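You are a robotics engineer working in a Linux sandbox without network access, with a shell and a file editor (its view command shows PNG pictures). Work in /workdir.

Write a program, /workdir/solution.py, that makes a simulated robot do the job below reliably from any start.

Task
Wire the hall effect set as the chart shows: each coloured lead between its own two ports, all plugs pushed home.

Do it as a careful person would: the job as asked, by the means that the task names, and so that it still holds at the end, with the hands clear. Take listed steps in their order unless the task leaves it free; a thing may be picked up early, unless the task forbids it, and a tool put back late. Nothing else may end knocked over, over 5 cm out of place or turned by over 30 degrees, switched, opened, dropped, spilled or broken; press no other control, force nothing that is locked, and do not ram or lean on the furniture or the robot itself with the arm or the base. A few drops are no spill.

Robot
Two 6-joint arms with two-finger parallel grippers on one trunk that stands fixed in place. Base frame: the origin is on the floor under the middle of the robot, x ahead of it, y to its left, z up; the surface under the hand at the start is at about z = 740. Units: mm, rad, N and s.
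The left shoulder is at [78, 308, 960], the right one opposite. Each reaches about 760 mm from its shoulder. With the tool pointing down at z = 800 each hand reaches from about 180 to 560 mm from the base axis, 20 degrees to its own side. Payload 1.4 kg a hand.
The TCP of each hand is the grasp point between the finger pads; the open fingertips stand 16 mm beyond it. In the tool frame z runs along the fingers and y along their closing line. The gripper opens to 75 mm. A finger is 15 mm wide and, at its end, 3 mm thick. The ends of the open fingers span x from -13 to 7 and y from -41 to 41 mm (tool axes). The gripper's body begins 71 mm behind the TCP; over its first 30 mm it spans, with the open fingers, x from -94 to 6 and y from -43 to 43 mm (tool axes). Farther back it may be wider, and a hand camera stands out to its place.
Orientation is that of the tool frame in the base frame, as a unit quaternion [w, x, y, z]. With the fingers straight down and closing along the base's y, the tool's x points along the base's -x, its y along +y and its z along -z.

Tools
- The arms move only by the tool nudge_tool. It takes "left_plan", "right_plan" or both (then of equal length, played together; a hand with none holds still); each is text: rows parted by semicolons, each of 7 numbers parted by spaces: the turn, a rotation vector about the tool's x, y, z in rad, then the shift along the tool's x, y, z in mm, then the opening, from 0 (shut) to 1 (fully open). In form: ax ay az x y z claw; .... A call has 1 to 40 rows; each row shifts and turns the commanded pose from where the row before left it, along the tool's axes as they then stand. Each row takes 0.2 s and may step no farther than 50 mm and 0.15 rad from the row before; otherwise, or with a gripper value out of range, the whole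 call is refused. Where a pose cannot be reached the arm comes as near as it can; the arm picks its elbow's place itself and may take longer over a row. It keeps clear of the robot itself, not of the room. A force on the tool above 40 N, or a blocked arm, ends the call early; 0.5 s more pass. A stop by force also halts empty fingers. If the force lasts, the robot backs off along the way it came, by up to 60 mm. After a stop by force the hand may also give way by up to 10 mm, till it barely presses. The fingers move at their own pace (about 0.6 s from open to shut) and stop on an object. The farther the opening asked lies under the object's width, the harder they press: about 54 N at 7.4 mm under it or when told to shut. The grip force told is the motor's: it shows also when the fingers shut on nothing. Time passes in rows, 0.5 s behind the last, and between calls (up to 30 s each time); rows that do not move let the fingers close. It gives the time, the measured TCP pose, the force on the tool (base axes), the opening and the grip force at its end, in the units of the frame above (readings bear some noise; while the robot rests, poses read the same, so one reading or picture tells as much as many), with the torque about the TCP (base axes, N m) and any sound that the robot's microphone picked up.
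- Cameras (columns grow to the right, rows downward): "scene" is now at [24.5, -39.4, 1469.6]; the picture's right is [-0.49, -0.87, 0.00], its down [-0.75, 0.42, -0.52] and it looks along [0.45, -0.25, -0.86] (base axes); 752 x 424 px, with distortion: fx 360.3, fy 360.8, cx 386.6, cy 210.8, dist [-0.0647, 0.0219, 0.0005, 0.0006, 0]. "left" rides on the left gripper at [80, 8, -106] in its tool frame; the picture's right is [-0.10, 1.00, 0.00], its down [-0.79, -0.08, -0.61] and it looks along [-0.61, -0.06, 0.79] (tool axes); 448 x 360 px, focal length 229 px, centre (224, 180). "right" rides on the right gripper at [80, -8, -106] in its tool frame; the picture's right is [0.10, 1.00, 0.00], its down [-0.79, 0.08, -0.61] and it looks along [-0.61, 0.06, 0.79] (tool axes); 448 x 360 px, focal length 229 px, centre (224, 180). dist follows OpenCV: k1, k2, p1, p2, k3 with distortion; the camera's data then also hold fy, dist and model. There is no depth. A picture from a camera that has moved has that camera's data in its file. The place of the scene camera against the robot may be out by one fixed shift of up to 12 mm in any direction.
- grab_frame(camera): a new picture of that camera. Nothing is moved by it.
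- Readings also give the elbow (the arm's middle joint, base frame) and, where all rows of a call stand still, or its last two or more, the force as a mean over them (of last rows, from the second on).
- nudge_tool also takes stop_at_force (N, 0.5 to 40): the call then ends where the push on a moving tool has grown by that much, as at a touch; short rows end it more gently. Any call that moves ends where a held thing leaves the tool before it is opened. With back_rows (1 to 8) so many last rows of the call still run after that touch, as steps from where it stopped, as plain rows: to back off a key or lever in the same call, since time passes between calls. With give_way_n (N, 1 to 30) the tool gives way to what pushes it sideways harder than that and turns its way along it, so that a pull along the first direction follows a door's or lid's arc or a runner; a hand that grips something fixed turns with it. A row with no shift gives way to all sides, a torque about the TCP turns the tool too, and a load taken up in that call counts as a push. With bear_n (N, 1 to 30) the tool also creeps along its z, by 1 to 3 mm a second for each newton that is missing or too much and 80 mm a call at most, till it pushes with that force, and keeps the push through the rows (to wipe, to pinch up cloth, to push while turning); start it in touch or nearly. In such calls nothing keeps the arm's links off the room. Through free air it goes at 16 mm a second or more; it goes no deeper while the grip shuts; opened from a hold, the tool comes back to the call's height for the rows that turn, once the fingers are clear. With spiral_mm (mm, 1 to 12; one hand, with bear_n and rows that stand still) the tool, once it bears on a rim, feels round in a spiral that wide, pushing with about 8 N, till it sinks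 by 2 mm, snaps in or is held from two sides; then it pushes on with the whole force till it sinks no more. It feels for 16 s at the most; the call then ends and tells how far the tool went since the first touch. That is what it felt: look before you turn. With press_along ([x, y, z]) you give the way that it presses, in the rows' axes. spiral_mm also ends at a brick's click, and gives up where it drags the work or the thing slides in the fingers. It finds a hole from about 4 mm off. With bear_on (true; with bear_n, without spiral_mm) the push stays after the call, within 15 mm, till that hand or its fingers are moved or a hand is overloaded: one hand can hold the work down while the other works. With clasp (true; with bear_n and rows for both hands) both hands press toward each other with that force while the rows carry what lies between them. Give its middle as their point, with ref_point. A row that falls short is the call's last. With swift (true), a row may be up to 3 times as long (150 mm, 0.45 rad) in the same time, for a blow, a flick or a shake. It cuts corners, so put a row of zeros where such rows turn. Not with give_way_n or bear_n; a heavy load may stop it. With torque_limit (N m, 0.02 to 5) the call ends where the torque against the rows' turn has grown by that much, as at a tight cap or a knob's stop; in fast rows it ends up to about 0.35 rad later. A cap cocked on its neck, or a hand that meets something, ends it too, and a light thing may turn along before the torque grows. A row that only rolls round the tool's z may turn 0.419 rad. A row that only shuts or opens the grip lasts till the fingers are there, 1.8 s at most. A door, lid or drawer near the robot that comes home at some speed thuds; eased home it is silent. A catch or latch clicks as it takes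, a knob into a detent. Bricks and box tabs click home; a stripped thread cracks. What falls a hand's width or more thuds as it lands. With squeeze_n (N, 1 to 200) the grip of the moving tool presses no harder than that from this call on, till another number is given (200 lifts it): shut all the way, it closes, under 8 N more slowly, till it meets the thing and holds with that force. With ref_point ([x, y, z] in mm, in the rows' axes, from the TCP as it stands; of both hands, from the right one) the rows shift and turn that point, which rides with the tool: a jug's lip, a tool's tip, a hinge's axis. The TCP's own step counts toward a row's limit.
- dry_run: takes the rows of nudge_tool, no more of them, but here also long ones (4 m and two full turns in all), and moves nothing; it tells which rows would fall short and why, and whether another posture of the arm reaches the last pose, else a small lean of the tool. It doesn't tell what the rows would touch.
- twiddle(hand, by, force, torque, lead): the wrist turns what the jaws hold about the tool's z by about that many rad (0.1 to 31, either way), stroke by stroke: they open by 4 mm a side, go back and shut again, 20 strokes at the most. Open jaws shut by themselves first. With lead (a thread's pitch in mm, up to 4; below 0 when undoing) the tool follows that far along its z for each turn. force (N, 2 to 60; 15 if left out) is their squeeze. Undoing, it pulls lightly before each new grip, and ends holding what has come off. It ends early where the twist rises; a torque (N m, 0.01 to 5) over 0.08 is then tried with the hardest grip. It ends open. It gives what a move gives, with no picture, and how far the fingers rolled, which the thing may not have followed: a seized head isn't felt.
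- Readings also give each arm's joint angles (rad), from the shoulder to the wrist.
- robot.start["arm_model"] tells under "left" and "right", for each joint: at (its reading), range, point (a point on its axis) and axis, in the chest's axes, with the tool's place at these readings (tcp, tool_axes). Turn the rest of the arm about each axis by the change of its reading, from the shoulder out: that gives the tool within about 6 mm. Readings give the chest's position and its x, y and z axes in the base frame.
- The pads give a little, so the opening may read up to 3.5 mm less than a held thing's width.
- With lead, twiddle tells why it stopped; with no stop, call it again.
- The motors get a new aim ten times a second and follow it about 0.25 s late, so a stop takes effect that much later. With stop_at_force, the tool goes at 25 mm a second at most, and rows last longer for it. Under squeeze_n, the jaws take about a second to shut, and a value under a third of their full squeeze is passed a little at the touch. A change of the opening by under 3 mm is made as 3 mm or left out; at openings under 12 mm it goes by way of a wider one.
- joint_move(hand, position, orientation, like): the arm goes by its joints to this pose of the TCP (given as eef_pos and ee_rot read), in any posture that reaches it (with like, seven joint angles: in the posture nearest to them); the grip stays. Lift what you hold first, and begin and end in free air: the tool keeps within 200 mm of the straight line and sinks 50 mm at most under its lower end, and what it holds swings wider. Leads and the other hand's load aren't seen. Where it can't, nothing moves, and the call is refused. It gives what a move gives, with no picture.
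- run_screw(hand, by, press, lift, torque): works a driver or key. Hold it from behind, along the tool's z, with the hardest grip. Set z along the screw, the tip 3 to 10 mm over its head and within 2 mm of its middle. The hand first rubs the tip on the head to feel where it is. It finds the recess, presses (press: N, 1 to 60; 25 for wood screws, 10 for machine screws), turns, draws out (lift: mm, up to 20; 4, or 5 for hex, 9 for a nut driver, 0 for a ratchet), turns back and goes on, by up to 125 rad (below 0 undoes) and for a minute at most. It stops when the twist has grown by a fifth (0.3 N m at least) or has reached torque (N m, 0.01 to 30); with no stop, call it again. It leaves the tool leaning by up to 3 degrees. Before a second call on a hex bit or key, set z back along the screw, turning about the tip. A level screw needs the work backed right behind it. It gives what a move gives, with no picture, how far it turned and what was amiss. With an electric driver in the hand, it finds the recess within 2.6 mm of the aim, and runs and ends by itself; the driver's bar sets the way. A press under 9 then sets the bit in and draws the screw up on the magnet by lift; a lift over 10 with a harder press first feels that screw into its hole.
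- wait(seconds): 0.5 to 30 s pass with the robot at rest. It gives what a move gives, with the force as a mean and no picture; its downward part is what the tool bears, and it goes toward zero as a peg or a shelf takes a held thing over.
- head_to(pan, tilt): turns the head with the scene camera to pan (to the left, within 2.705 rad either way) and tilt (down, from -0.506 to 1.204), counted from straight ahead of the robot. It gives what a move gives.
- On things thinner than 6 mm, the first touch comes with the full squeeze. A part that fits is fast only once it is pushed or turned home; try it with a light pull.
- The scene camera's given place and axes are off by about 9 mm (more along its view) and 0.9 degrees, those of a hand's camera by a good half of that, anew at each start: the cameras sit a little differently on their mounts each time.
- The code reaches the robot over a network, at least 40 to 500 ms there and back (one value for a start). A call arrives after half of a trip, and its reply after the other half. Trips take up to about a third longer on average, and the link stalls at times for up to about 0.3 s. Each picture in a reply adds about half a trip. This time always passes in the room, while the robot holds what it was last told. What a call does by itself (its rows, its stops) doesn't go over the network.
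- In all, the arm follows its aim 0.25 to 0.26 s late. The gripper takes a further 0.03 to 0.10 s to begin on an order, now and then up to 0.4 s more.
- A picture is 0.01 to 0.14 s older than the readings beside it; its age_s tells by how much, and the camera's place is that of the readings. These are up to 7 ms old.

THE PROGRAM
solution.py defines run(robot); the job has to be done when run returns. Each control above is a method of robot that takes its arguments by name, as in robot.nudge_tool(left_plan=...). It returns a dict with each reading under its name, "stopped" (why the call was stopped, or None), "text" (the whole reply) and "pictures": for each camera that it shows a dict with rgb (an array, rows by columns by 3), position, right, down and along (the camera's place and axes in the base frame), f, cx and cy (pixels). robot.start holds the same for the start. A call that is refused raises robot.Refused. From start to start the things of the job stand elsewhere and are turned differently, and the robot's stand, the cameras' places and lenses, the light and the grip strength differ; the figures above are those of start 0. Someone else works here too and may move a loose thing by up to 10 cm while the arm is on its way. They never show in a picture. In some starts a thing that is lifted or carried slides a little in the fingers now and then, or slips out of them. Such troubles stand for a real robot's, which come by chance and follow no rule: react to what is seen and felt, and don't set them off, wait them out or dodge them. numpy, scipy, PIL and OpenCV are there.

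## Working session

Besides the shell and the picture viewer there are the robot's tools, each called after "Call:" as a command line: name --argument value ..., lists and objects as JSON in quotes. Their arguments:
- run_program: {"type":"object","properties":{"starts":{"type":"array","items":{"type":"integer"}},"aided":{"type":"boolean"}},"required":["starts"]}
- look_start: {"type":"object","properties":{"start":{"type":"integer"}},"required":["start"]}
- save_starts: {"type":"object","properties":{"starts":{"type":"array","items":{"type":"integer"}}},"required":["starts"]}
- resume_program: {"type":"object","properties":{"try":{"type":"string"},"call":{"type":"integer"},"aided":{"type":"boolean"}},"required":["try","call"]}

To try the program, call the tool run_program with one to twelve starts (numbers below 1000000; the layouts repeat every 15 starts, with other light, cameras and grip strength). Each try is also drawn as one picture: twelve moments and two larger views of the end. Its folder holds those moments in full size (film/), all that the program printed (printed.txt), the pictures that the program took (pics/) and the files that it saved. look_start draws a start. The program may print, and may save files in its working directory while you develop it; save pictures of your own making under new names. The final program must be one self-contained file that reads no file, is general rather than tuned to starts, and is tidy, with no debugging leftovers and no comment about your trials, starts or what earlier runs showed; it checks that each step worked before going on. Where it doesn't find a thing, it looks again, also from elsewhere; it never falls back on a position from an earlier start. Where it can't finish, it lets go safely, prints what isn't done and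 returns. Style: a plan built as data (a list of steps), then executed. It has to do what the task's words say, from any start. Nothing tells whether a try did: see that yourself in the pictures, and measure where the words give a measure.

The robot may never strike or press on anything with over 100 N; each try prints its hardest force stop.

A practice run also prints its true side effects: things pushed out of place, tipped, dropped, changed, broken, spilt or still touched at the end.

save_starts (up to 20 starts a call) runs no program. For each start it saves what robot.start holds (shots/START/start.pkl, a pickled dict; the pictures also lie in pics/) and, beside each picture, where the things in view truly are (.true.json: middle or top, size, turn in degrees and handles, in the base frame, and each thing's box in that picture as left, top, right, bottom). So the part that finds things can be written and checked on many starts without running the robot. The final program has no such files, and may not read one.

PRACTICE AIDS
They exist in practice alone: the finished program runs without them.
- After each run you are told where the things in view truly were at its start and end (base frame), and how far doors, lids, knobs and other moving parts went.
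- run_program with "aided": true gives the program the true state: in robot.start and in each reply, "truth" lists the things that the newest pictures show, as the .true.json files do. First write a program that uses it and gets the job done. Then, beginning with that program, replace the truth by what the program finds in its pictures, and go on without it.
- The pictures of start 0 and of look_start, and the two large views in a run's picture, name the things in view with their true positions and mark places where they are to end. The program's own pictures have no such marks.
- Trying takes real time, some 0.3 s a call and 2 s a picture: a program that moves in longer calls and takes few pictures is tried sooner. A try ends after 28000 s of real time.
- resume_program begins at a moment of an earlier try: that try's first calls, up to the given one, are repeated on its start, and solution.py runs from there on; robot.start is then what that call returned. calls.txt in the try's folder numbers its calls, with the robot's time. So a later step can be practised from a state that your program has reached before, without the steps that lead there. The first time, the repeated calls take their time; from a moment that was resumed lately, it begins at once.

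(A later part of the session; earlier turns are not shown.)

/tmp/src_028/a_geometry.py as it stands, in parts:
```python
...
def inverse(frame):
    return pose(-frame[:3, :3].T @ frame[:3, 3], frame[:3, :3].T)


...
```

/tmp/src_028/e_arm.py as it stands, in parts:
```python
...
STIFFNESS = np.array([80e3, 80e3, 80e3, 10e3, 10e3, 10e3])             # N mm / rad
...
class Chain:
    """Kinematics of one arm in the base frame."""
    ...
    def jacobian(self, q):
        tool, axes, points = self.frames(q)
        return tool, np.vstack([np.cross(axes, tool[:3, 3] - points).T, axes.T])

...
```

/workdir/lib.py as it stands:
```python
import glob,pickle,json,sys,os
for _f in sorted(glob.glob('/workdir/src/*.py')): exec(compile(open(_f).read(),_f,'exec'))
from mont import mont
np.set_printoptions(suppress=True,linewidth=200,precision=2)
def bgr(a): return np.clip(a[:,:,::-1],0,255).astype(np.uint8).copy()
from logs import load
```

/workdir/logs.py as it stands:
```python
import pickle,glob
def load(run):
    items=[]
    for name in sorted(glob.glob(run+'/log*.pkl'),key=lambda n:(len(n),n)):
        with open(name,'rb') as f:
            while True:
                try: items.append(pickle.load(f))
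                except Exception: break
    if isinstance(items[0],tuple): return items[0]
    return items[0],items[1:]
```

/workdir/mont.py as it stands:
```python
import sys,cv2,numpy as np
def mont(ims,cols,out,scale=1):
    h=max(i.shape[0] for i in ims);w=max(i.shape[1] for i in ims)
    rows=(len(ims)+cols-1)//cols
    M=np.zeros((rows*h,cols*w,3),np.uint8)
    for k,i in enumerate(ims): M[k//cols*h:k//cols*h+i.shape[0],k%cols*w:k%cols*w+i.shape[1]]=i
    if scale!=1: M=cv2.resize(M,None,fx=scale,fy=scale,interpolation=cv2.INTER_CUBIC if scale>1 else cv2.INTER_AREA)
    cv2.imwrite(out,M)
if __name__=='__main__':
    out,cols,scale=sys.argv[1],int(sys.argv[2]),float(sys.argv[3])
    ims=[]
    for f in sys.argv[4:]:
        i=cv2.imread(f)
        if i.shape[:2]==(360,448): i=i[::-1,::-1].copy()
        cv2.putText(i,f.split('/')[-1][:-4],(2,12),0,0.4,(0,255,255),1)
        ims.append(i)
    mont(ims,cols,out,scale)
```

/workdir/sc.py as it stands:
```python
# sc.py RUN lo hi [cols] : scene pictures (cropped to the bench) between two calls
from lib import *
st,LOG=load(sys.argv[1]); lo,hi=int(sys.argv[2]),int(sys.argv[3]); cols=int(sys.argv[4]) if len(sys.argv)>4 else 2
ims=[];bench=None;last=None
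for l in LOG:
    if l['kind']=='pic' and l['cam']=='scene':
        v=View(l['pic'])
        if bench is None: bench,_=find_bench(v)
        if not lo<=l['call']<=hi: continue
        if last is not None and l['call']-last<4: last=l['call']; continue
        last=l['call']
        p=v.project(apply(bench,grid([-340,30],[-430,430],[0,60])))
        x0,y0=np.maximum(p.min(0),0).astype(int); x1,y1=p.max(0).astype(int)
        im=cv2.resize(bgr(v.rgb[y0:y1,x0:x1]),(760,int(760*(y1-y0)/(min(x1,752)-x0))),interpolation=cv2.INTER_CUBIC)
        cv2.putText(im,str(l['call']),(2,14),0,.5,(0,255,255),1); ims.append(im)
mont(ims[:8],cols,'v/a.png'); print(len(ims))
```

```bash
cd /workdir && cat > an15.py <<'E'
from lib import *
import glob
R=[]
for run in sorted(glob.glob('runs/'+sys.argv[1]+'_*')):
    st,LOG=load(run)
    ch={s:Chain(st['arm_model'][s],np.round(st['chest position'])) for s in('left','right')}
    prev={'left':0,'right':0}; hist=[]; step=None
    for l in LOG:
        if l['kind']=='step': step=l['name']
        if l['kind']=='call' and l['name']!='dry_run': last=l; hist.append(l)
        if l['kind']=='move':
            s=l['side']; r=last['reply']
            tool,J=ch[s].jacobian(l['q'])
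            w=np.r_[r[s+'_force'],np.array(r[s+'_moment'])*1000]
            pred=-J.T@w/STIFFNESS
            res=l['c']-l['q']-pred
            d=J@res
            R.append(np.r_[res,pred,l['c']-l['q']])
            e=np.linalg.norm(d[:3])
            if e>float(sys.argv[2]) and prev[s]<=float(sys.argv[2]): print(run[-2:],last['call'],step,s,'res',(res*1000).round(0),'mm',d[:3].round(0),[ (h['call'],h['name'][:5],h['reply'][s+'_force'][2],h['reply'][s+'_grip_width']) for h in hist[-4:-1]])
            prev[s]=e
R=np.array(R); print('med',np.median(R[:,:6],0)*1000,'mad',np.median(np.abs(R[:,:6]-np.median(R[:,:6],0)),0)*1480, 'p99',np.percentile(np.abs(R[:,:6]),99,axis=0)*1000)
for j in range(6): print(j,np.polyfit(R[:,6+j],R[:,12+j],1))
E
python3 an15.py 028 11 | tail -50
```

```text
62 431 set_down left res [ -5.  29.   4. 177. -21.   3.] mm [-28. -33.  -2.] [(428, 'nudge', 12.3, 9.7), (429, 'nudge', 15.7, 19.4), (430, 'nudge', -6.1, 19.8)]
62 437 pick left res [  5.   1.  -5. -73.  36.   3.] mm [19. -2.  7.] [(431, 'nudge', -4.2, 19.8), (434, 'nudge', 3.1, 24.7), (436, 'nudge', 4.8, 24.7)]
62 459 pick left res [  6.   5.   0. -60.  24.   3.] mm [12. -3.  3.] [(453, 'nudge', -2.4, 22.4), (454, 'nudge', -4.3, 22.4), (457, 'nudge', 3.3, 25.5)]
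62 463 pick left res [ 4. -0. -4. 88. 34. -6.] mm [-15.  11.  -7.] [(460, 'nudge', 3.7, 25.5), (461, 'nudge', 10.8, 25.5), (462, 'nudge', 10.4, 9.9)]
62 483 pick right res [ -2.   5.   4. -62. -32.   4.] mm [10.  8.  1.] [(476, 'nudge', 0.1, 22.0), (477, 'nudge', -0.3, 22.0), (481, 'nudge', 3.3, 25.1)]
62 487 pick right res [ -3.  -2.   3.  63. -22.   3.] mm [-15.  -2.  -5.] [(484, 'nudge', 3.3, 25.1), (485, 'nudge', 11.4, 25.1), (486, 'nudge', 10.0, 9.7)]
62 516 pick right res [  2.  31.   1. 117. -35.  40.] mm [-36.  -7. -12.] [(510, 'nudge', -4.7, 22.4), (513, 'nudge', 4.0, 25.5), (515, 'nudge', 2.8, 25.5)]
62 573 pick left res [  4.  16.  18. -22.  -3.  11.] mm [ -6.   2. -10.] [(567, 'nudge', 0.4, 22.4), (568, 'nudge', -0.3, 22.4), (571, 'nudge', 3.7, 25.5)]
62 579 insert left res [ -3.  25.  -2. 128.  -1.   8.] mm [-33.   2. -21.] [(575, 'nudge', 8.8, 25.5), (576, 'nudge', 9.3, 9.7), (577, 'nudge', -4.6, 9.3)]
62 604 pick left res [  2.  -2.  -3. -78.  25.  -1.] mm [20.  1.  8.] [(597, 'nudge', -4.4, 22.4), (601, 'nudge', 4.5, 25.5), (603, 'nudge', 4.5, 25.5)]
62 642 insert right res [ -7.  25.  -1. 126. -10.  -4.] mm [-33.  -5. -20.] [(638, 'nudge', 7.5, 25.5), (639, 'nudge', 7.9, 9.5), (640, 'nudge', -4.9, 9.5)]
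62 661 insert left res [ -3.  31.   6. 174.  -5.  23.] mm [-30. -32.  -2.] [(654, 'nudge', -0.4, 23.4), (656, 'nudge', 1.2, 15.4), (659, 'nudge', 3.5, 15.4)]
63 1 None left res [ -8.  29.   6. 122. -16.  -6.] mm [-21. -22.  -3.] []
63 2 None right res [  -2.  -28.  -12. -168.  -27.   12.] mm [ 33. -27.   2.] [(1, 'nudge', 0.3, 75.0)]
63 28 None right res [ -2.  29.  10. 164.  11. -19.] mm [-33. -30. -32.] [(21, 'nudge', 1.4, 75.0), (23, 'nudge', 0.7, 75.0), (25, 'nudge', 3.9, 75.0)]
63 53 pick left res [ -5.  -9.  -7.  68. -26.  -6.] mm [-10.   5.   1.] [(50, 'nudge', 3.6, 24.0), (51, 'nudge', 10.1, 24.0), (52, 'nudge', 9.0, 9.9)]
63 80 insert left res [ -5.  25.   9. 116. -12. -20.] mm [-34.   7. -22.] [(76, 'nudge', 9.7, 25.8), (77, 'nudge', 8.9, 9.9), (78, 'nudge', -4.9, 9.9)]
63 83 insert left res [ -4.  41.   6. 213. -17. -10.] mm [-58.   8. -37.] [(78, 'nudge', -4.9, 9.9), (80, 'nudge', 2.1, 9.9), (82, 'nudge', 4.4, 9.9)]
63 104 pick left res [  1. -14.   4.  60.  -8.  -4.] mm [-10.   8.   1.] [(101, 'nudge', 3.0, 25.8), (102, 'nudge', 8.4, 25.8), (103, 'nudge', 7.6, 9.9)]
63 129 insert right res [ -2.  40.   7. 212.  -8. -28.] mm [-49. -35. -34.] [(125, 'nudge', 8.6, 24.3), (126, 'nudge', 7.9, 9.9), (127, 'nudge', -5.5, 9.9)]
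63 140 set_down right res [ 2.  5. 11. 25.  2. -3.] mm [-10.  -6.  -4.] [(136, 'nudge', -3.7, 9.9), (138, 'nudge', 11.5, 9.9), (139, 'nudge', 2.8, 9.9)]
63 144 set_down right res [ -4.  21.  14. 147. -31. -20.] mm [-24.  29.   0.] [(141, 'nudge', 9.7, 9.9), (142, 'nudge', 10.8, 24.6), (143, 'nudge', -4.3, 24.9)]
63 159 pick left res [  5. -13. -14.  -7.   7.  -0.] mm [ 8. -5.  7.] [(156, 'nudge', 3.4, 18.0), (157, 'nudge', 8.6, 18.0), (158, 'nudge', 8.9, 1.5)]
63 168 set_down left res [ -8.  24.   5. 122.   3.   8.] mm [-23. -20.  -1.] [(165, 'nudge', 9.5, 1.2), (166, 'nudge', 11.1, 18.0), (167, 'nudge', -3.8, 18.0)]
63 206 pick right res [  2.   3.  -1. -57. -24.   1.] mm [12.  7.  3.] [(199, 'nudge', -0.3, 24.9), (203, 'nudge', 3.4, 24.9), (205, 'nudge', 4.2, 24.9)]
63 230 pick left res [ -3.  27.  14. 109. -27.  -3.] mm [-26.  24. -24.] [(224, 'nudge', 0.5, 23.1), (225, 'nudge', 0.3, 23.1), (228, 'nudge', 3.4, 26.1)]
63 265 pick right res [  0.   5.  -5. -65. -29.   7.] mm [14.  9.  4.] [(258, 'nudge', -0.5, 22.8), (262, 'nudge', 3.1, 25.8), (264, 'nudge', 3.8, 25.8)]
63 272 insert right res [ -3.  30.   9. 152. -18. -15.] mm [-44.  -9. -26.] [(268, 'nudge', -5.7, 9.9), (270, 'nudge', -7.6, 9.9), (271, 'nudge', 2.7, 9.9)]
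63 297 pick right res [  3.   6.  -3. -66. -15.  -4.] mm [11. 12.  3.] [(291, 'nudge', -3.0, 23.1), (292, 'nudge', -4.2, 23.1), (295, 'nudge', 3.4, 26.1)]
63 329 pick right res [ -1.  32.  -5. 153. -31.  -7.] mm [-21.  28.   1.] [(321, 'nudge', -2.9, 22.8), (323, 'nudge', -2.6, 22.8), (327, 'nudge', 2.7, 25.8)]
63 340 draw_out left res [  4.  47.  22. 283.  12. -28.] mm [-60.  56. -31.] [(337, 'nudge', 8.0, 17.7), (338, 'nudge', 8.4, 1.5), (339, 'nudge', -5.2, 1.5)]
63 344 draw_out left res [ -1.  29.   7. 159. -26.  -8.] mm [-25. -31.  -2.] [(341, 'nudge', 2.9, 1.5), (342, 'nudge', 3.3, 13.5), (343, 'nudge', -4.7, 13.5)]
63 350 pick right res [ -4.  23.   2.  91. -10. -12.] mm [-19. -18. -17.] [(343, 'nudge', -1.8, 25.8), (344, 'nudge', -1.3, 25.8), (348, 'nudge', 3.8, 25.8)]
63 354 pick right res [ -1. -16.  10.  55.   2.  -5.] mm [ -9. -10.   0.] [(351, 'nudge', 4.2, 25.8), (352, 'nudge', 8.4, 25.8), (353, 'nudge', 7.6, 9.9)]
63 387 insert right res [ -4.  23.   9. 126. -15.  -3.] mm [-37.   1. -21.] [(383, 'nudge', 8.6, 26.1), (384, 'nudge', 9.0, 9.9), (385, 'nudge', -5.1, 9.9)]
63 405 pick left res [  1.   6.  -1. -42. -52.   3.] mm [  7. -11.   1.] [(398, 'nudge', 0.7, 13.5), (399, 'nudge', 0.5, 13.5), (403, 'nudge', 3.7, 25.5)]
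63 411 lift_out left res [ -2.  52.  26. 328.  -3. -12.] mm [ -16.   23. -108.] [(407, 'nudge', 11.8, 25.5), (408, 'nudge', 15.2, 9.9), (409, 'nudge', -5.7, 9.9)]
63 413 insert left res [  2.  36.  10. 150. -31. -18.] mm [-36.  22. -41.] [(409, 'nudge', -5.7, 9.9), (411, 'nudge', -9.3, 9.9), (412, 'nudge', 2.9, 9.9)]
63 442 set_down left res [ -2.  21.   4. 170. -40.  -4.] mm [-25. -34.   2.] [(439, 'nudge', 6.4, 9.9), (440, 'nudge', 8.6, 19.5), (441, 'nudge', -4.0, 19.8)]
63 451 pick right res [ -1.  -4.  -4.  49. -48.  -5.] mm [-12.   2.  -2.] [(448, 'nudge', 3.8, 25.8), (449, 'nudge', 7.3, 25.8), (450, 'nudge', 8.6, 9.9)]
63 456 insert right res [ -9.  50.  20. 256.   0.  -5.] mm [-77. -12. -38.] [(451, 'nudge', -5.2, 9.9), (453, 'nudge', 1.6, 9.9), (455, 'nudge', 3.0, 9.9)]
63 463 insert right res [ -6.  40.  20. 220.  -9.  -7.] mm [-66.  -8. -34.] [(459, 'nudge', -1.0, 9.9), (460, 'nudge', -2.3, 9.9), (462, 'nudge', 2.8, 9.9)]
63 560 reseat left res [ -5.  29.   7. 124. -10.  18.] mm [-21. -23.  -3.] [(552, 'nudge', 0.8, 14.7), (555, 'nudge', 1.3, 14.7), (558, 'nudge', 3.6, 14.7)]
med [-1.24 15.1   3.97 51.66 -7.11 -2.61] mad [  5.74  22.81  10.35 155.08  23.4   11.88] p99 [ 15.14  61.25  31.63 351.53  55.67  48.37]
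0 [ 0.94 -0.  ]
1 [0.49 0.01]
2 [0.69 0.  ]
3 [-0.03 -0.  ]
4 [ 0.23 -0.  ]
5 [ 0.33 -0.  ]
```

```bash
cd /workdir && cat > an16.py <<'E'
from lib import *
import glob
for run in sorted(sum((glob.glob('runs/'+p+'_*') for p in sys.argv[1:]),[])):
    st,LOG=load(run)
    hist={'left':[],'right':[]}; step=None; bad={'left':0,'right':0}
    for l in LOG:
        if l['kind']=='step': step=l['name']
        if l['kind']=='call' and l['name']!='dry_run':
            last=l
            for s in hist:
                if s+'_plan' in l['kw'] or l['name']=='joint_move': hist[s].append(l)
        if l['kind']=='move':
            s=l['side']; r=last['reply']
            e=np.linalg.norm(l['err'][:3]); F=np.linalg.norm(r[s+'_force'])
            if e>13 and not bad[s]:
                print(run[5:8],run[-2:],last['call'],step,s,'err',l['err'][:3].round(0),'F',np.round(r[s+'_force']),[(h['call'],h['name'][:1],round(h['reply'][s+'_force'][2]),round(h['reply'][s+'_grip_width'])) for h in hist[s][-4:-1]])
            bad[s]=e>8
E
python3 an16.py 023 025 028 | cut -c1-190 | tail -70
```

```text
023 33 137 pick left err [ 4. -7. 11.] F [-5.  6.  3.] [(109, 'n', -4, 22), (127, 'j', 0, 22), (135, 'n', 2, 26)]
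023 34 82 pick left err [  8. -12.  15.] F [-3.  3.  3.] [(23, 'n', -4, 24), (72, 'j', 0, 24), (80, 'n', 3, 24)]
023 34 499 pick right err [-4.  9. 12.] F [2. 1. 4.] [(477, 'n', 4, 25), (479, 'n', -4, 25), (493, 'j', -4, 25)]
023 34 505 pick right err [ 5.  1. 13.] F [-2. -0. -5.] [(502, 'n', 2, 25), (503, 'n', 8, 25), (504, 'n', 8, 10)]
023 38 572 draw_out right err [14. 10. -5.] F [ 3.  2. -8.] [(569, 'n', 7, 18), (570, 'n', 9, 1), (571, 'n', -4, 1)]
025 40 428 reseat right err [-6. -8. -9.] F [-5. -3.  2.] [(425, 'n', 0, 23), (426, 'n', -2, 23), (427, 'n', -3, 23)]
025 40 2237 reseat right err [ -6. -10.  -9.] F [-6. -3.  0.] [(2234, 'n', 0, 23), (2235, 'n', -3, 23), (2236, 'n', -4, 23)]
025 47 158 pick right err [-5. 14.  2.] F [0. 1. 6.] [(152, 'n', 0, 24), (153, 'n', -1, 24), (154, 'n', -4, 24)]
025 47 259 reseat right err [ 5. -2. 12.] F [-12.  -7.   5.] [(256, 'n', -2, 22), (257, 'n', -3, 22), (258, 'n', 3, 22)]
025 47 345 lift_out left err [ -8. -18. -68.] F [ -6.  -5. -17.] [(341, 'n', 12, 24), (342, 'n', 16, 10), (343, 'n', -5, 9)]
025 47 397 pick right err [-17.   4.  -9.] F [ 0. -0.  4.] [(266, 'n', -3, 23), (299, 'j', -1, 23), (350, 'j', 0, 23)]
025 47 405 lift_out right err [-10.   6. -69.] F [ -8.   0. -14.] [(401, 'n', 14, 26), (402, 'n', 12, 10), (403, 'n', -5, 10)]
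025 47 704 press_again right err [-9. -6. -9.] F [-4. -1.  2.] [(681, 'n', 0, 22), (682, 'n', -3, 22), (683, 'n', -4, 22)]
025 48 127 pick left err [ 6. -4. 11.] F [-6.  7.  3.] [(99, 'n', -4, 22), (117, 'j', 1, 22), (125, 'n', 2, 26)]
025 49 452 pick left err [ 10. -10.  12.] F [-1. -1.  3.] [(397, 'n', -2, 24), (398, 'n', -4, 24), (450, 'n', 4, 24)]
028 57 119 pick left err [17. -1. 20.] F [ 0.  0. -5.] [(116, 'n', 4, 26), (117, 'n', 10, 26), (118, 'n', 1, 10)]
028 57 134 pick left err [ 8. -6. 19.] F [-1.  2. -5.] [(131, 'n', 4, 26), (132, 'n', 7, 26), (133, 'n', 12, 10)]
028 57 141 set_down left err [17. -1. 24.] F [ 1.  0. -4.] [(138, 'n', 3, 10), (139, 'n', 5, 10), (140, 'n', 7, 24)]
028 57 158 pick left err [14. -6. 21.] F [-1.  1. -5.] [(155, 'n', 3, 18), (156, 'n', 7, 18), (157, 'n', 8, 2)]
028 57 162 draw_out left err [ 5. -3. 18.] F [-0.  2. -4.] [(159, 'n', -4, 2), (160, 'n', 3, 2), (161, 'n', 2, 13)]
028 57 169 pick left err [13. -1. 14.] F [-6.  4.  3.] [(162, 'n', -4, 13), (163, 'n', -4, 13), (167, 'n', 2, 25)]
028 57 177 insert left err [ 7.  2. 13.] F [-9.  5.  2.] [(173, 'n', -5, 10), (175, 'n', -8, 10), (176, 'n', -3, 10)]
028 57 257 insert right err [-1. 22.  1.] F [-7.  5.  1.] [(253, 'n', 8, 22), (254, 'n', 8, 10), (255, 'n', -5, 10)]
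028 57 740 set_down right err [30. -3.  2.] F [3. 1. 3.] [(736, 'n', 10, 24), (737, 'n', 7, 10), (738, 'n', -4, 10)]
028 57 870 draw_out right err [19. 89. -9.] F [ 14.  22. -10.] [(867, 'n', 9, 18), (868, 'n', 9, 2), (869, 'n', -5, 2)]
028 62 337 insert left err [-9.  5. -9.] F [-7.  3.  2.] [(333, 'n', 1, 10), (334, 'n', 0, 10), (335, 'n', -3, 10)]
028 63 138 insert right err [ 4.  7. 28.] F [-7. -2. 12.] [(134, 'n', 4, 10), (135, 'n', 0, 10), (136, 'n', -4, 10)]
028 63 161 draw_out left err [42.  2. 11.] F [6. 3. 3.] [(158, 'n', 9, 2), (159, 'n', -5, 1), (160, 'n', -2, 1)]
```

```bash
cd /workdir && cat > an17.py <<'E'
from lib import *
import glob,collections
D=collections.defaultdict(list)
for run in sorted(sum((glob.glob('runs/'+p+'_*') for p in sys.argv[1:]),[])):
    st,LOG=load(run); step=None;n=0
    for l in LOG:
        if l['kind']=='step': step=l['name'];n=0
        if l['kind']=='move':
            n+=1
            D[(step,min(n,5),l['rest'])].append(np.linalg.norm(l['err'][:3]))
for k in sorted(D,key=str):
    if len(D[k])>15: print(k,len(D[k]),np.percentile(D[k],[50,90,97,99,100]).round(1))
E
python3 an17.py 028; grep -v '^ *$' runs/028_start62/printed.txt | cut -c1-170 | sed -n 1,110p
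```

```text
('draw_out', 1, 3) 30 [ 2.9 17.8 74.4 85.4 90.9]
('draw_out', 2, 1) 26 [ 2.2  6.6 16.5 34.6 43.7]
('draw_out', 3, 0) 25 [ 2.7  5.5 10.  15.7 18.5]
('draw_out', 4, 0) 25 [ 3.2  5.3  7.9  9.7 10.6]
('insert', 1, 1) 159 [ 2.9  5.4  7.8 13.4 21.8]
('insert', 2, 1) 152 [ 3.   6.3  7.6 10.5 12.3]
('insert', 3, 0) 152 [ 1.9  4.1  5.3  6.8 12.3]
('insert', 4, 0) 123 [3.6 6.5 7.2 8.2 9.6]
('insert', 4, 1) 29 [3.  4.8 5.1 6.2 6.7]
('insert', 5, 0) 255 [3.1 5.  6.  6.4 6.7]
('insert', 5, 1) 163 [ 2.4  6.1  8.2 11.1 29.4]
('lift_out', 1, 4) 64 [ 5.2 10.3 14.3 18.4 23.4]
('lift_out', 2, 0) 61 [2.8 6.3 7.4 7.7 8. ]
('pick', 1, 1) 261 [ 2.6  5.4  8.   9.9 12.5]
('pick', 2, 0) 61 [3.  5.4 7.4 8.4 9.4]
('pick', 2, 1) 200 [ 2.1  5.3  8.  11.4 19.2]
('pick', 3, 0) 200 [1.6 3.9 6.1 7.  8.6]
('pick', 4, 0) 200 [ 3.4  6.9  9.6 21.7 26. ]
('reseat', 5, 1) 18 [1.8 4.3 4.8 4.9 5. ]
('set_down', 1, 1) 25 [ 4.7 11.8 23.3 27.9 30.1]
('set_down', 2, 0) 24 [ 3.6  7.6  9.4 10.6 11.3]
('set_down', 3, 0) 22 [ 3.6  8.1 23.6 27.1 28.9]
('set_down', 4, 0) 21 [4.4 7.2 8.5 8.7 8.9]
(None, 5, 0) 24 [2.4 4.1 4.4 4.4 4.4]
(None, 5, 1) 120 [2.3 5.4 7.  7.6 7.9]
[66 #46] pick right black plug at -59, -88, turned 7 tilt 0.5 back False cost 0.8
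[84 #53] insert 6
    try 3 #56 fit 0.52 pitch -0 pin [ 1.4  0.1 -0.8] sock 4 roll 0.0 touch [1.1 0.6 1. ] ([528.0, -33.0, 777.0], -90.0, 90) 3:3.6(-11) 11:9.0(-5) IN
    home 14:15.2!(0) 17:14.9!(0)
[113 #70] pick right black cord at -215, -27, turned 115 tilt 0.25 back False cost 9.5 lead 190 plug [-265.   78.]
    held risk 0.6 width 1.3
[132 #77] draw_out right black cord at -160, 33, turned -57 tilt 0.25 back False cost 9.5 lead 190 plug [-97. -65.]
[154 #86] pick left black cord at -139, -18, turned 175 tilt 0.25 back True cost 9.1 lead 140 plug [-255.   -7.]
    held risk 0.6 width 1.5
[171 #93] draw_out left black cord at -218, -63, turned 26 tilt 0.25 back True cost 9.1 lead 140 plug [-113.  -13.]
black lead: the hand is held back by 72 mm
[174 #94] set_down left black cord at -139, -18, turned 175 tilt 0.25 back True cost 9.4 lead 140 plug [-255.   -7.]
[189 #103] pick right black cord at -102, -21, turned 3 tilt 0.25 back False cost 7.2 lead 70 plug [-39. -17.]
    held risk 0.6 width 0.9
[205 #110] draw_out right black cord at -201, -15, turned 0 tilt 0.25 back False cost 7.2 lead 70 plug [-138.  -15.]
black lead: the hand is held back by 70 mm
[208 #111] set_down right black cord at -102, -19, turned 3 tilt 0.25 back False cost 7.5 lead 70 plug [-39. -15.]
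[223 #121] pick left black cord at -95, 9, turned -34 tilt 0.25 back False cost 6.8 lead 70 plug [-43. -27.]
    held risk 0.6 width 2.1
[239 #128] draw_out left black cord at -201, -15, turned 0 tilt 0.25 back False cost 6.8 lead 70 plug [-138.  -15.]
[254 #135] pick left black plug at -122, -0, turned -2 tilt 0.5 back False cost 1.0
[270 #142] insert 2
    try OUT- #145 fit 0.48 pitch -2 pin [ 0.4  0.7 -1.8] sock 5 roll 0.0 touch [ 0.6 -0.5 -1. ] ([527.0, 188.0, 775.0], -91.0, 90) 3:2.9(-12) 11:4.5(-10) 13W:11.3(-4) IN
    home 14:11.9(-4) 17:15.5!(0) 20:15.8!(0)
[311 #164] pick left white plug at -79, 112, turned 1 tilt 0.5 back False cost 0.9
[329 #171] lift_out [-90.23 -51.64 465.  ]
[341 #174] insert 8
    try PROBE #176 fit 0.62 pitch -0 pin [-0.1 -0.2 -0.3] sock 4 roll 0.4 touch [ 2.4 -0.2  0.5] ([529.0, -123.0, 776.0], -90.0, 90) 3:3.4(-13) 11:11.4(-6) IN
    home 14:16.2!(0) 17:18.0!(0)
[369 #189] pick right white plug at -115, -6, turned 75 tilt 0.5 back False cost 1.0
[386 #196] insert 11
    try FIELD #199 fit 0.51 pitch -0 pin [ 0.6  0.1 -0.7] sock 1 roll 0.0 touch [ 2.7  0.9 -0.1] ([527.0, -300.0, 775.0], -90.0, 91) 3:5.7(-12) 11:10.6(-6) IN
    home 14:12.5(-5) 17:13.0(-4) 20:17.3!(0) 22:16.1!(0)
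[427 #217] pick right red plug at -86, 66, turned 18 tilt 0.5 back False cost 0.9
[445 #224] lift_out [-141.22  155.67  465.  ]
[455 #227] insert 4
    look #229 fit 0.48 pitch 22 pin [-2.2  0.7 11.7] sock 5 ([503.0, 57.0, 777.0], -90.0, 134) 8.9
[458 #229] set_down right red plug at -138, 0, turned 0 tilt 0.5 back False cost 1.1
    232 stopped in row 4 (right hand): the held thing left the tool; the commanded pose is now the measured 
red lead: right arm: stopped in row 4 (right hand): the held thing left the tool; the commanded pose is now the measured one
[473 #237] pick left red plug at -110, 10, turned -9 tilt 0.5 back False cost 1.9
[490 #244] insert 4
    look #247 fit 0.49 pitch 9 pin [-2.4 -0.2  0.1] sock 3 ([491.0, 54.0, 774.0], -89.0, 97) 9.5
[494 #247] set_down left red plug at -138, -15, turned 0 tilt 0.5 back False cost 2.1
red lead: the plug did not go into port 1 as it was held
[513 #258] pick left red plug at -147, -14, turned -13 tilt 0.5 back False cost 1.0
[530 #265] insert 4
    try 1 #268 fit 0.54 pitch 6 pin [-1.2 -0.2  3. ] sock 3 roll 0.0 touch [ 2.3 -0.4  0.2] ([525.0, 57.0, 779.0], -90.0, 91) 3:4.3(-16) 11:4.5(-16) miss
    try 1 #275 fit 0.50 pitch 6 pin [-1.9 -0.2  2.7] sock 3 roll 0.0 touch [2.1 0.4 1.8] ([525.0, 57.0, 780.0], -90.0, 92) 3:3.9(-16) 11:3.6(-16) miss
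    try 1 #282 fit 0.50 pitch 6 pin [-1.2 -0.2  3. ] sock 3 roll 0.0 touch [ 0.8  1.  -4.2] ([523.0, 58.0, 775.0], -90.0, 91) 3:4.2(-16) 11:12.3(-7) IN
    291 stopped in row 6 (left hand): the force on the tool passed its limit at 40 N (the readings are from 
    293 stopped in row 8 (left hand): the force on the tool passed its limit at 40 N (the readings are from 
    295 stopped in row 7 (left hand): the force on the tool passed its limit at 40 N (the readings are from 
    home 14:11.8(-8) 17:12.3(-8) 20:11.5(-8) 22:12.0(-8) 24:11.9(-8) UNSEATED
    pull -3:-16.5(12) OUT ([507.0, 60.0, 766.0], -90.0, 85)
    try 1 #302 fit 0.52 pitch 6 pin [-1.3 -0.2  2.4] sock 3 roll 0.0 touch [ 2.1  0.2 -1.2] ([524.0, 58.0, 777.0], -90.0, 91) 3:5.9(-15) 11:12.9(-7) IN
    311 stopped in row 14 (left hand): the force on the tool passed its limit at 40 N (the readings are from
    313 stopped in row 7 (left hand): the force on the tool passed its limit at 40 N (the readings are from 
    315 stopped in row 7 (left hand): the force on the tool passed its limit at 40 N (the readings are from 
    home 14:12.4(-8) 17:12.6(-7) 20:12.9(-7) 22:12.7(-7) 24:12.8(-7) UNSEATED
    pull -3:-18.5(10) OUT ([507.0, 62.0, 765.0], -90.0, 85)
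    try 1 #322 fit 0.51 pitch 5 pin [-1.2 -0.2  1.9] sock 3 roll 0.0 touch [ 1.7  0.1 -2.1] ([524.0, 57.0, 776.0], -90.0, 91) 3:4.5(-16) 11:4.3(-16) miss
    try 1 #329 fit 0.52 pitch 5 pin [-1.8 -0.2  2.4] sock 3 roll 0.0 touch [1.2 0.  3.4] ([524.0, 57.0, 781.0], -90.0, 91) 3:3.7(-16) 11:3.7(-16) miss
    try 1 #336 fit 0.53 pitch 5 pin [-1.8 -0.2  2.7] sock 3 roll 0.0 touch [ 1.4  1.9 -0.4] ([525.0, 59.0, 778.0], -90.0, 91) 3:3.8(-16) 11:3.8(-16) miss
[672 #342] set_down left red plug at -138, -60, turned 0 tilt 0.5 back False cost 1.2
red lead: the plug did not go into port 1 as it was held
[690 #353] pick left red plug at -145, -60, turned -30 tilt 0.5 back False cost 0.8
[708 #360] insert 4
    look #363 fit 0.52 pitch 11 pin [-1.3 -0.2  4.5] sock 3 ([490.0, 56.0, 776.0], -90.0, 98) 9.5
    try 1 #363 fit 0.52 pitch 11 pin [-1.3 -0.2  4.5] sock 3 roll 0.0 touch [ 3.4  0.4 -0.5] ([524.0, 58.0, 780.0], -90.0, 88) 3:5.9(-16) 11:5.6(-16) miss
    look #370 fit 0.48 pitch 10 pin [-2.4 -0.4  4.6] sock 3 ([496.0, 60.0, 779.0], -90.0, 88) 9.5
    try 1 #370 fit 0.48 pitch 10 pin [-2.4 -0.4  4.6] sock 3 roll 0.0 touch [ 3.6 -1.1  0. ] ([525.0, 56.0, 779.0], -90.0, 89) 3:5.1(-16) 11:4.9(-16) miss
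    look #377 fit 0.49 pitch 10 pin [-2.4 -0.4  4.6] sock 3 ([496.0, 59.0, 777.0], -90.0, 89) 9.5
    try 1 #377 fit 0.49 pitch 10 pin [-2.4 -0.4  4.6] sock 3 roll 0.0 touch [ 4.4 -1.6  5.3] ([526.0, 56.0, 784.0], -90.0, 89) 3:4.9(-16) 11:4.9(-16) miss
    look #384 fit 0.51 pitch 10 pin [-1.8 -0.2  4.3] sock 3 ([496.0, 58.0, 779.0], -90.0, 89) 9.5
    try 1 #384 fit 0.51 pitch 10 pin [-1.8 -0.2  4.3] sock 3 roll 0.0 touch [4.7 2.5 3. ] ([526.0, 60.0, 782.0], -89.0, 89) 3:6.0(-16) 11:5.7(-16) miss
    try 1 #391 fit 0.49 pitch 8 pin [-2.1 -0.2  3.7] sock 3 roll 0.0 touch [3.7 0.2 1.7] ([525.0, 58.0, 780.0], -90.0, 91) 3:5.3(-16) 11:5.3(-16) miss
    look #398 fit 0.50 pitch 10 pin [-1.8 -0.2  4.3] sock 3 ([495.0, 57.0, 779.0], -90.0, 91) 9.5
    try 1 #398 fit 0.50 pitch 10 pin [-1.8 -0.2  4.3] sock 3 roll 0.0 touch [ 4.6  0.  -4.1] ([526.0, 58.0, 776.0], -90.0, 89) 3:9.3(-12) 11:10.0(-11) IN
    407 stopped in row 6 (left hand): the force on the tool passed its limit at 40 N (the readings are from 
    411 stopped in row 7 (left hand): the force on the tool passed its limit at 40 N (the readings are from 
    home 14:9.0(-12) 17:10.4(-11) 20:9.7(-11) 22:10.8(-10) 24:10.7(-10) UNSEATED
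    pull -3:-17.9(10) OUT ([505.0, 60.0, 768.0], -91.0, 82)
    try 1 #418 fit 0.50 pitch 8 pin [-1.6 -0.4  3. ] sock 3 roll 0.0 touch [ 3.8 -0.4 -1.7] ([525.0, 57.0, 778.0], -90.0, 90) 3:5.6(-16) 11:5.6(-16) miss
[822 #424] set_down left red plug at -153, 165, turned 0 tilt 0.5 back False cost 1.0
red lead: the plug did not go into port 1 as it was held
[836 #433] pick left red plug at -182, 235, turned 3 tilt 0.5 back False cost 0.9
[852 #440] insert 1
    try OUT+ #443 fit 0.52 pitch -1 pin [-0.4 -0.1 -1.3] sock 3 roll 0.0 touch [2.7 0.2 0.7] ([529.0, 235.0, 776.0], -90.0, 90) 3:4.2(-12) 11:9.3(-6) IN
    home 14:15.6!(0) 17:14.8!(0)
[879 #456] pick left red plug at -157, 153, turned -43 tilt 0.5 back False cost 0.9
[896 #463] insert 4
    try 1 #466 fit 0.61 pitch 1 pin [-0.9 -0.1  0.6] sock 2 roll 0.0 touch [2.4 0.1 0.2] ([529.0, 57.0, 776.0], -90.0, 89) 3:4.6(-11) 11:9.8(-6) IN
    home 14:15.7!(0) 17:15.5!(0)
[924 #480] pick right yellow plug at -157, -219, turned -22 tilt 0.5 back False cost 1.0
[940 #487] lift_out [-87.9  -11.73 465.  ]
[952 #490] insert 9
    try HI #492 fit 0.51 pitch -0 pin [0.1 0.1 0.3] sock 2 roll 0.0 touch [3.2 0.  1.2] ([530.0, -210.0, 776.0], -91.0, 90) 3:4.0(-12) 11:5.0(-10) 13W:11.4(-5) IN
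    home 14:11.4(-4) 17:11.5(-4) 20:15.8!(0) 22:15.9!(0)
[997 #512] pick right yellow plug at -162, -89, turned 102 tilt 0.6 back False cost 2.0
[1014 #519] insert 5
    try 2 #522 fit 0.56 pitch 1 pin [0.  0.1 0.8] sock 2 roll 0.0 touch [ 2.7 -0.1  0.9] ([529.0, 12.0, 776.0], 89.0, 89) 3:5.7(-11) 11:10.5(-5) IN
    home 14:15.9!(0) 17:16.2!(0)
[1044 #536] pick right green plug at -163, -373, turned -33 tilt 0.5 back False cost 0.9
[1060 #543] lift_out [-104.06    4.45  465.  ]
[1073 #546] insert 3
    try SHIELD #548 fit 0.62 pitch 0 pin [-0.7  0.2  0.4] sock 1 roll 0.4 touch [-0.2  2.4 -1.1]  3:-0.4 11:-0.1 miss
    try SHIELD #555 fit 0.63 pitch 0 pin [-0.   0.2  0.2] sock 1 roll 0.4 touch [ 1.1 -0.4  1.6]  3:3.9 11:9.7 IN
    home 14:10.7 17:14.8! 20:16.8!
[1118 #570] pick left green plug at -190, 4, turned -114 tilt 0.5 back False cost 1.3
```

```bash
cd /workdir && cat hp.py; python3 hp.py 028_62:176 028_62:229 028_62:247 028_62:268 028_62:282 028_62:363 028_62:398 028_62:466; cp v/a.png v/b.png; python3 sc.py runs/028_start62 200 460 2
```

```text
# hp.py run:call ... : whole hand pictures (upright) at or after a call
from lib import *
ims=[];cache={}
for a in sys.argv[1:]:
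    run,call=a.split(':'); run='runs/'+run.replace('_','_start')
    if run not in cache: cache={run:load(run)}
    st,LOG=cache[run]
    l=next(l for l in LOG if l['kind']=='pic' and l['call']>=int(call))
    im=np.clip(np.asarray(l['pic']['rgb'],np.float32)/255,0,1)**0.6*255
    im=bgr(im)
    if l['cam']!='scene': im=im[::-1,::-1].copy()
    im=cv2.resize(im,None,fx=1.5,fy=1.5,interpolation=cv2.INTER_CUBIC)
    cv2.putText(im,f"{a} {l['call']}",(2,12),0,.5,(0,255,255),1); ims.append(im)
mont(ims,2,'v/a.png')
6
```

View /workdir/v/b.png

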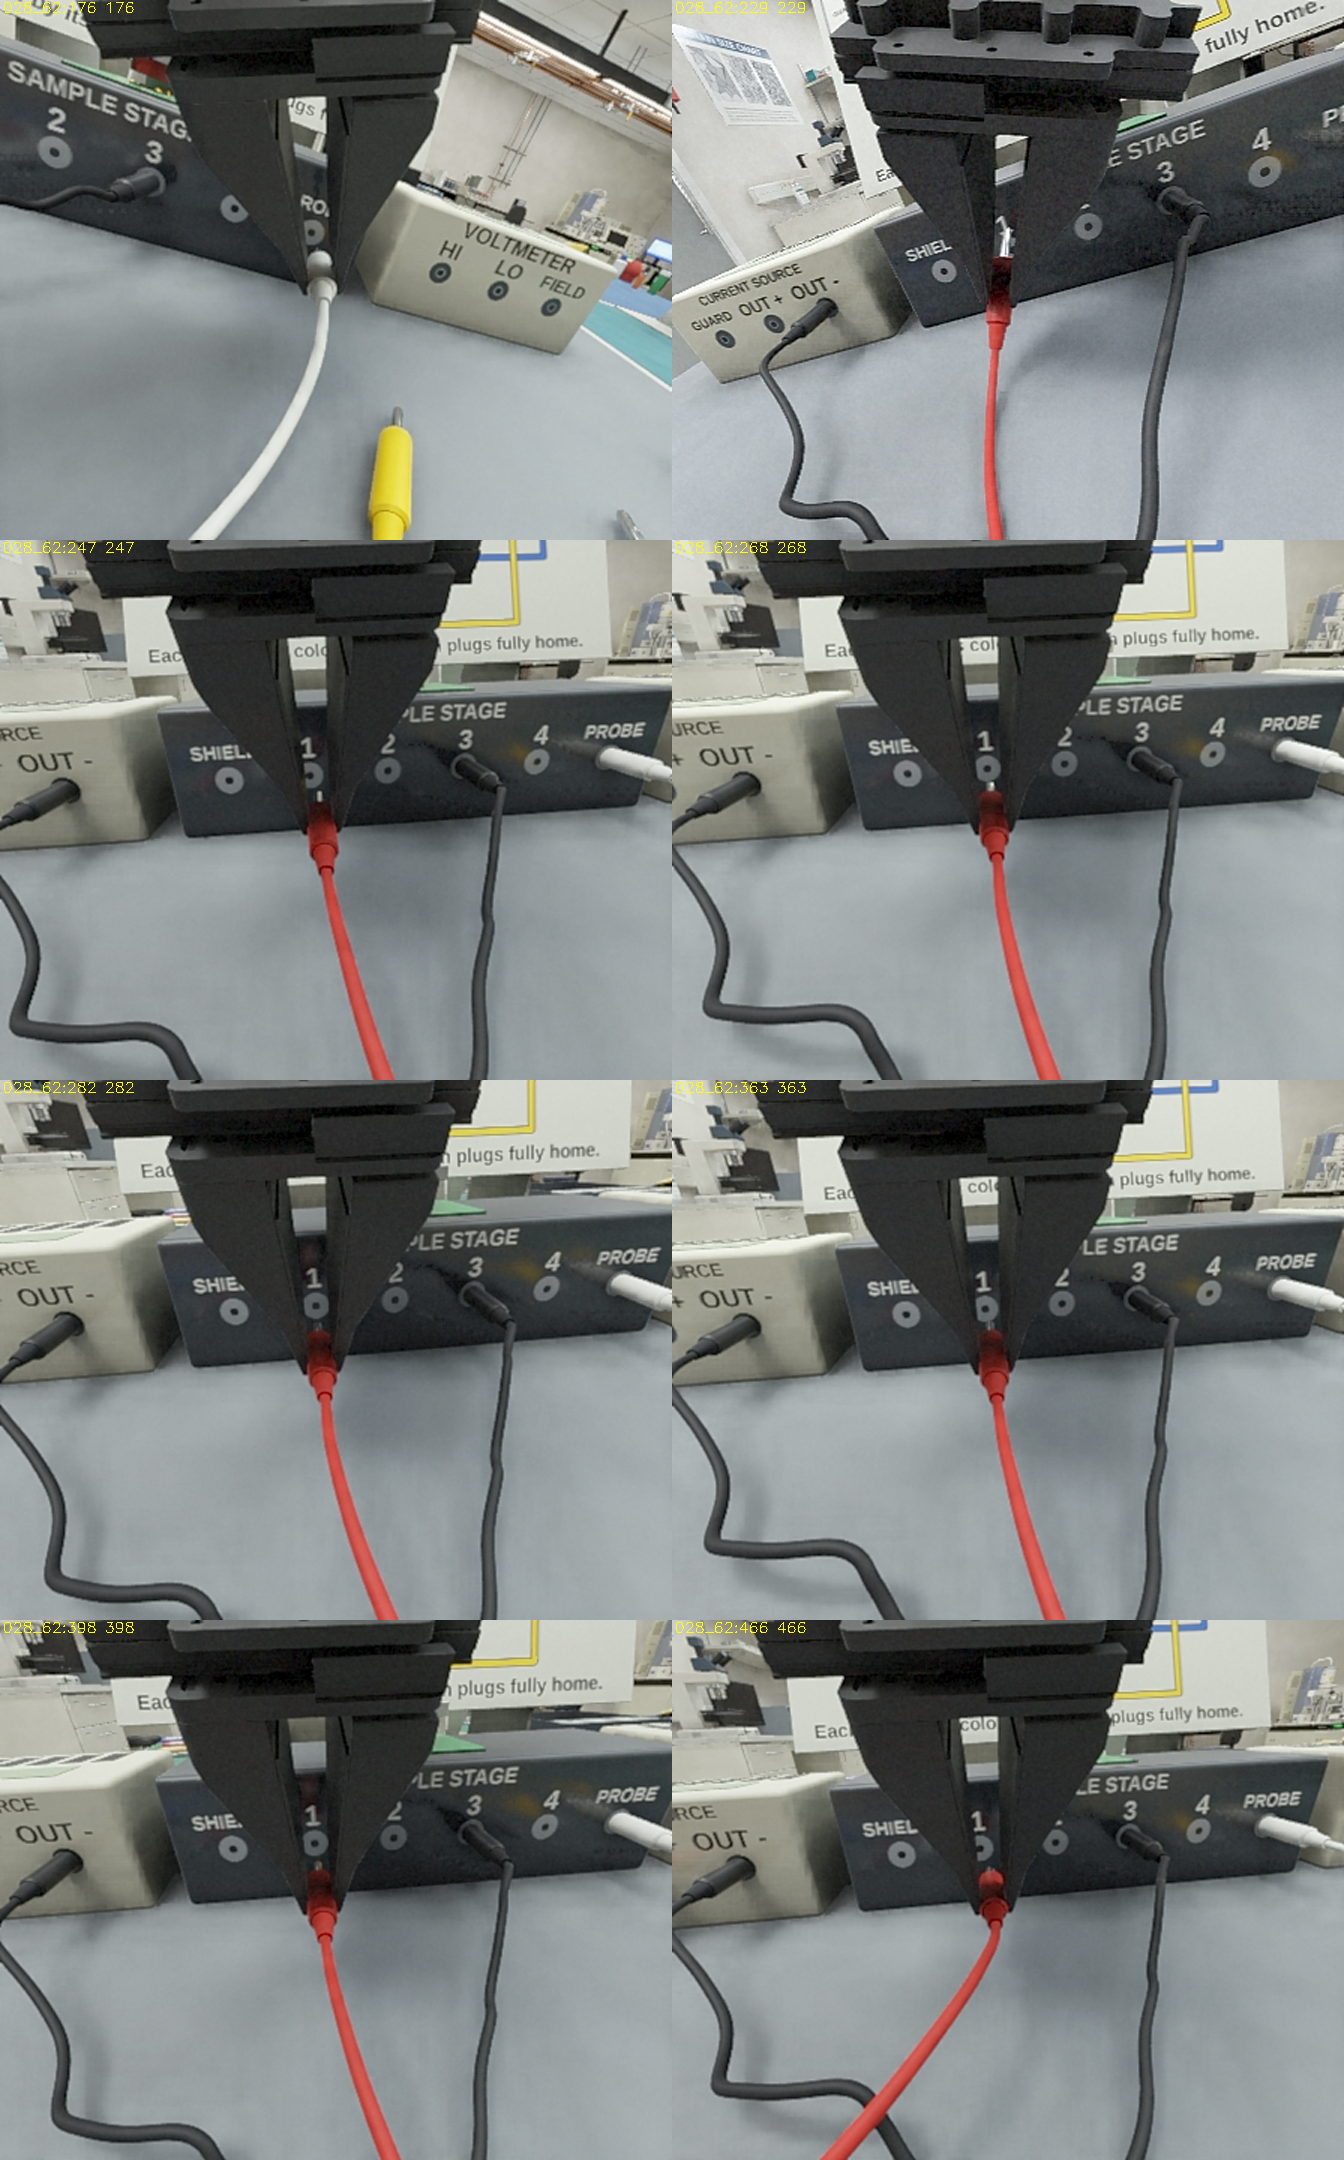

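View /workdir/v/a.png

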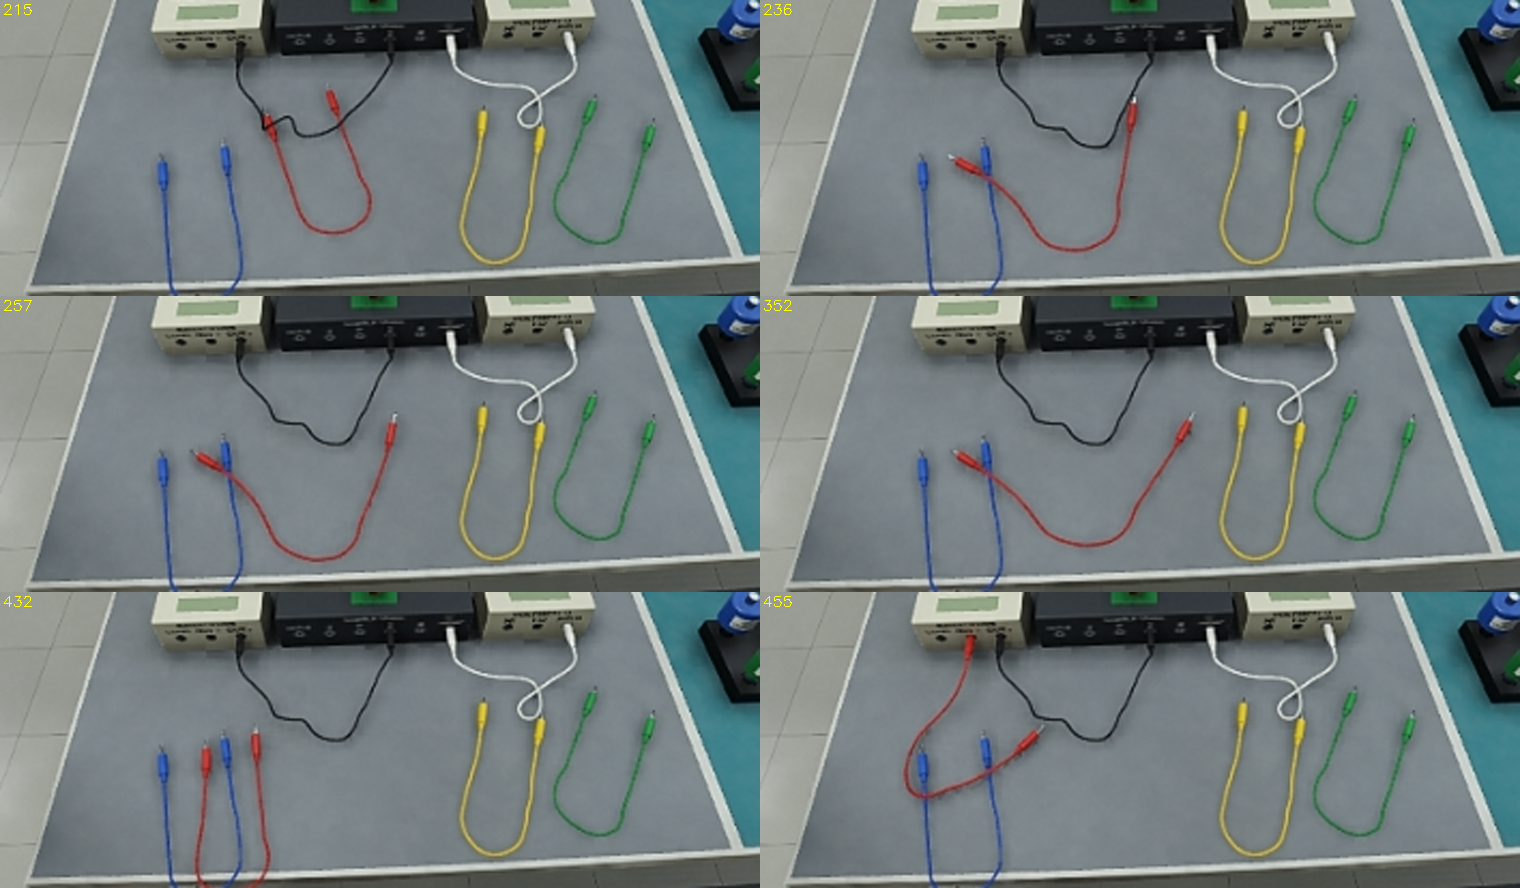

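```bash
cd /workdir && cat > an18.py <<'E'
from lib import *
import glob,re
rows=[]
for run in sorted(sum((glob.glob('runs/'+p+'_*') for p in sys.argv[1:]),[])):
    st,LOG=load(run)
    for l in LOG:
        if l['kind']=='pic' and 'held0' in l: pic=l
        if l['kind']=='push' and l['true0'] and l['seq']:
            m=re.match(r'3:(-?[\d.]+)!?\((-?\d+)\)',l['seq'][0])
            if not m: continue
            est,gap=float(m[1]),float(m[2])
            d=inverse(pic['held0'])@l['held']
            rows.append((int(run[5:8]),int(run[-2:]),l['call'],est-(gap+16),l['true0'][0][2]-775.5-l['touch'][2],l['ok'],est,math.degrees(math.asin(d[2,0])),pic['fit'],gap))
R=np.array(rows,float); pickle.dump(R,open('an18.pkl','wb'))
print(len(R),'along err pct',np.percentile(R[:,3],[1,5,25,50,75,95,99]))
for lo,hi in((-20,-5),(-5,-3),(-3,-2),(-2,-1),(-1,0),(0,1),(1,2),(2,3),(3,5),(5,20)):
    s=(R[:,3]>=lo)&(R[:,3]<hi)
    if s.any(): print(lo,hi,s.sum(),'dz',R[s,4].mean().round(1),R[s,4].std().round(1),'ok',R[s,5].mean().round(2),'pitch',R[s,7].mean().round(1), sorted(set((int(a),int(b)) for a,b in R[s,:2]))[:8] if s.sum()<25 else '')
E
python3 an18.py 023 025 028
```

```text
427 along err pct [-5.2  -2.4  -1.1   0.    1.2   4.87  5.37]
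-20 -5 6 dz -0.1 3.8 ok 0.67 pitch -2.0 [(23, 32), (25, 50), (28, 63)]
-5 -3 6 dz -1.0 1.0 ok 0.67 pitch 0.4 [(23, 32), (25, 50), (28, 52), (28, 54)]
-3 -2 21 dz -0.4 0.8 ok 0.67 pitch -0.7 [(23, 32), (23, 35), (23, 38), (25, 40), (25, 41), (25, 46), (25, 47), (25, 48)]
-2 -1 82 dz -0.4 0.7 ok 0.67 pitch -0.0 
-1 0 97 dz -0.4 0.7 ok 0.81 pitch -0.0 
0 1 92 dz 0.1 0.7 ok 0.85 pitch -0.5 
1 2 54 dz 0.4 1.2 ok 0.89 pitch -0.4 
2 3 22 dz 1.1 1.5 ok 0.77 pitch -0.5 [(23, 33), (23, 34), (23, 38), (25, 40), (25, 43), (25, 45), (25, 49), (28, 53)]
3 5 30 dz 1.8 1.9 ok 0.33 pitch 2.3 
5 20 17 dz 2.9 1.4 ok 0.06 pitch 6.3 [(23, 34), (23, 38), (25, 48), (28, 55), (28, 62)]
```

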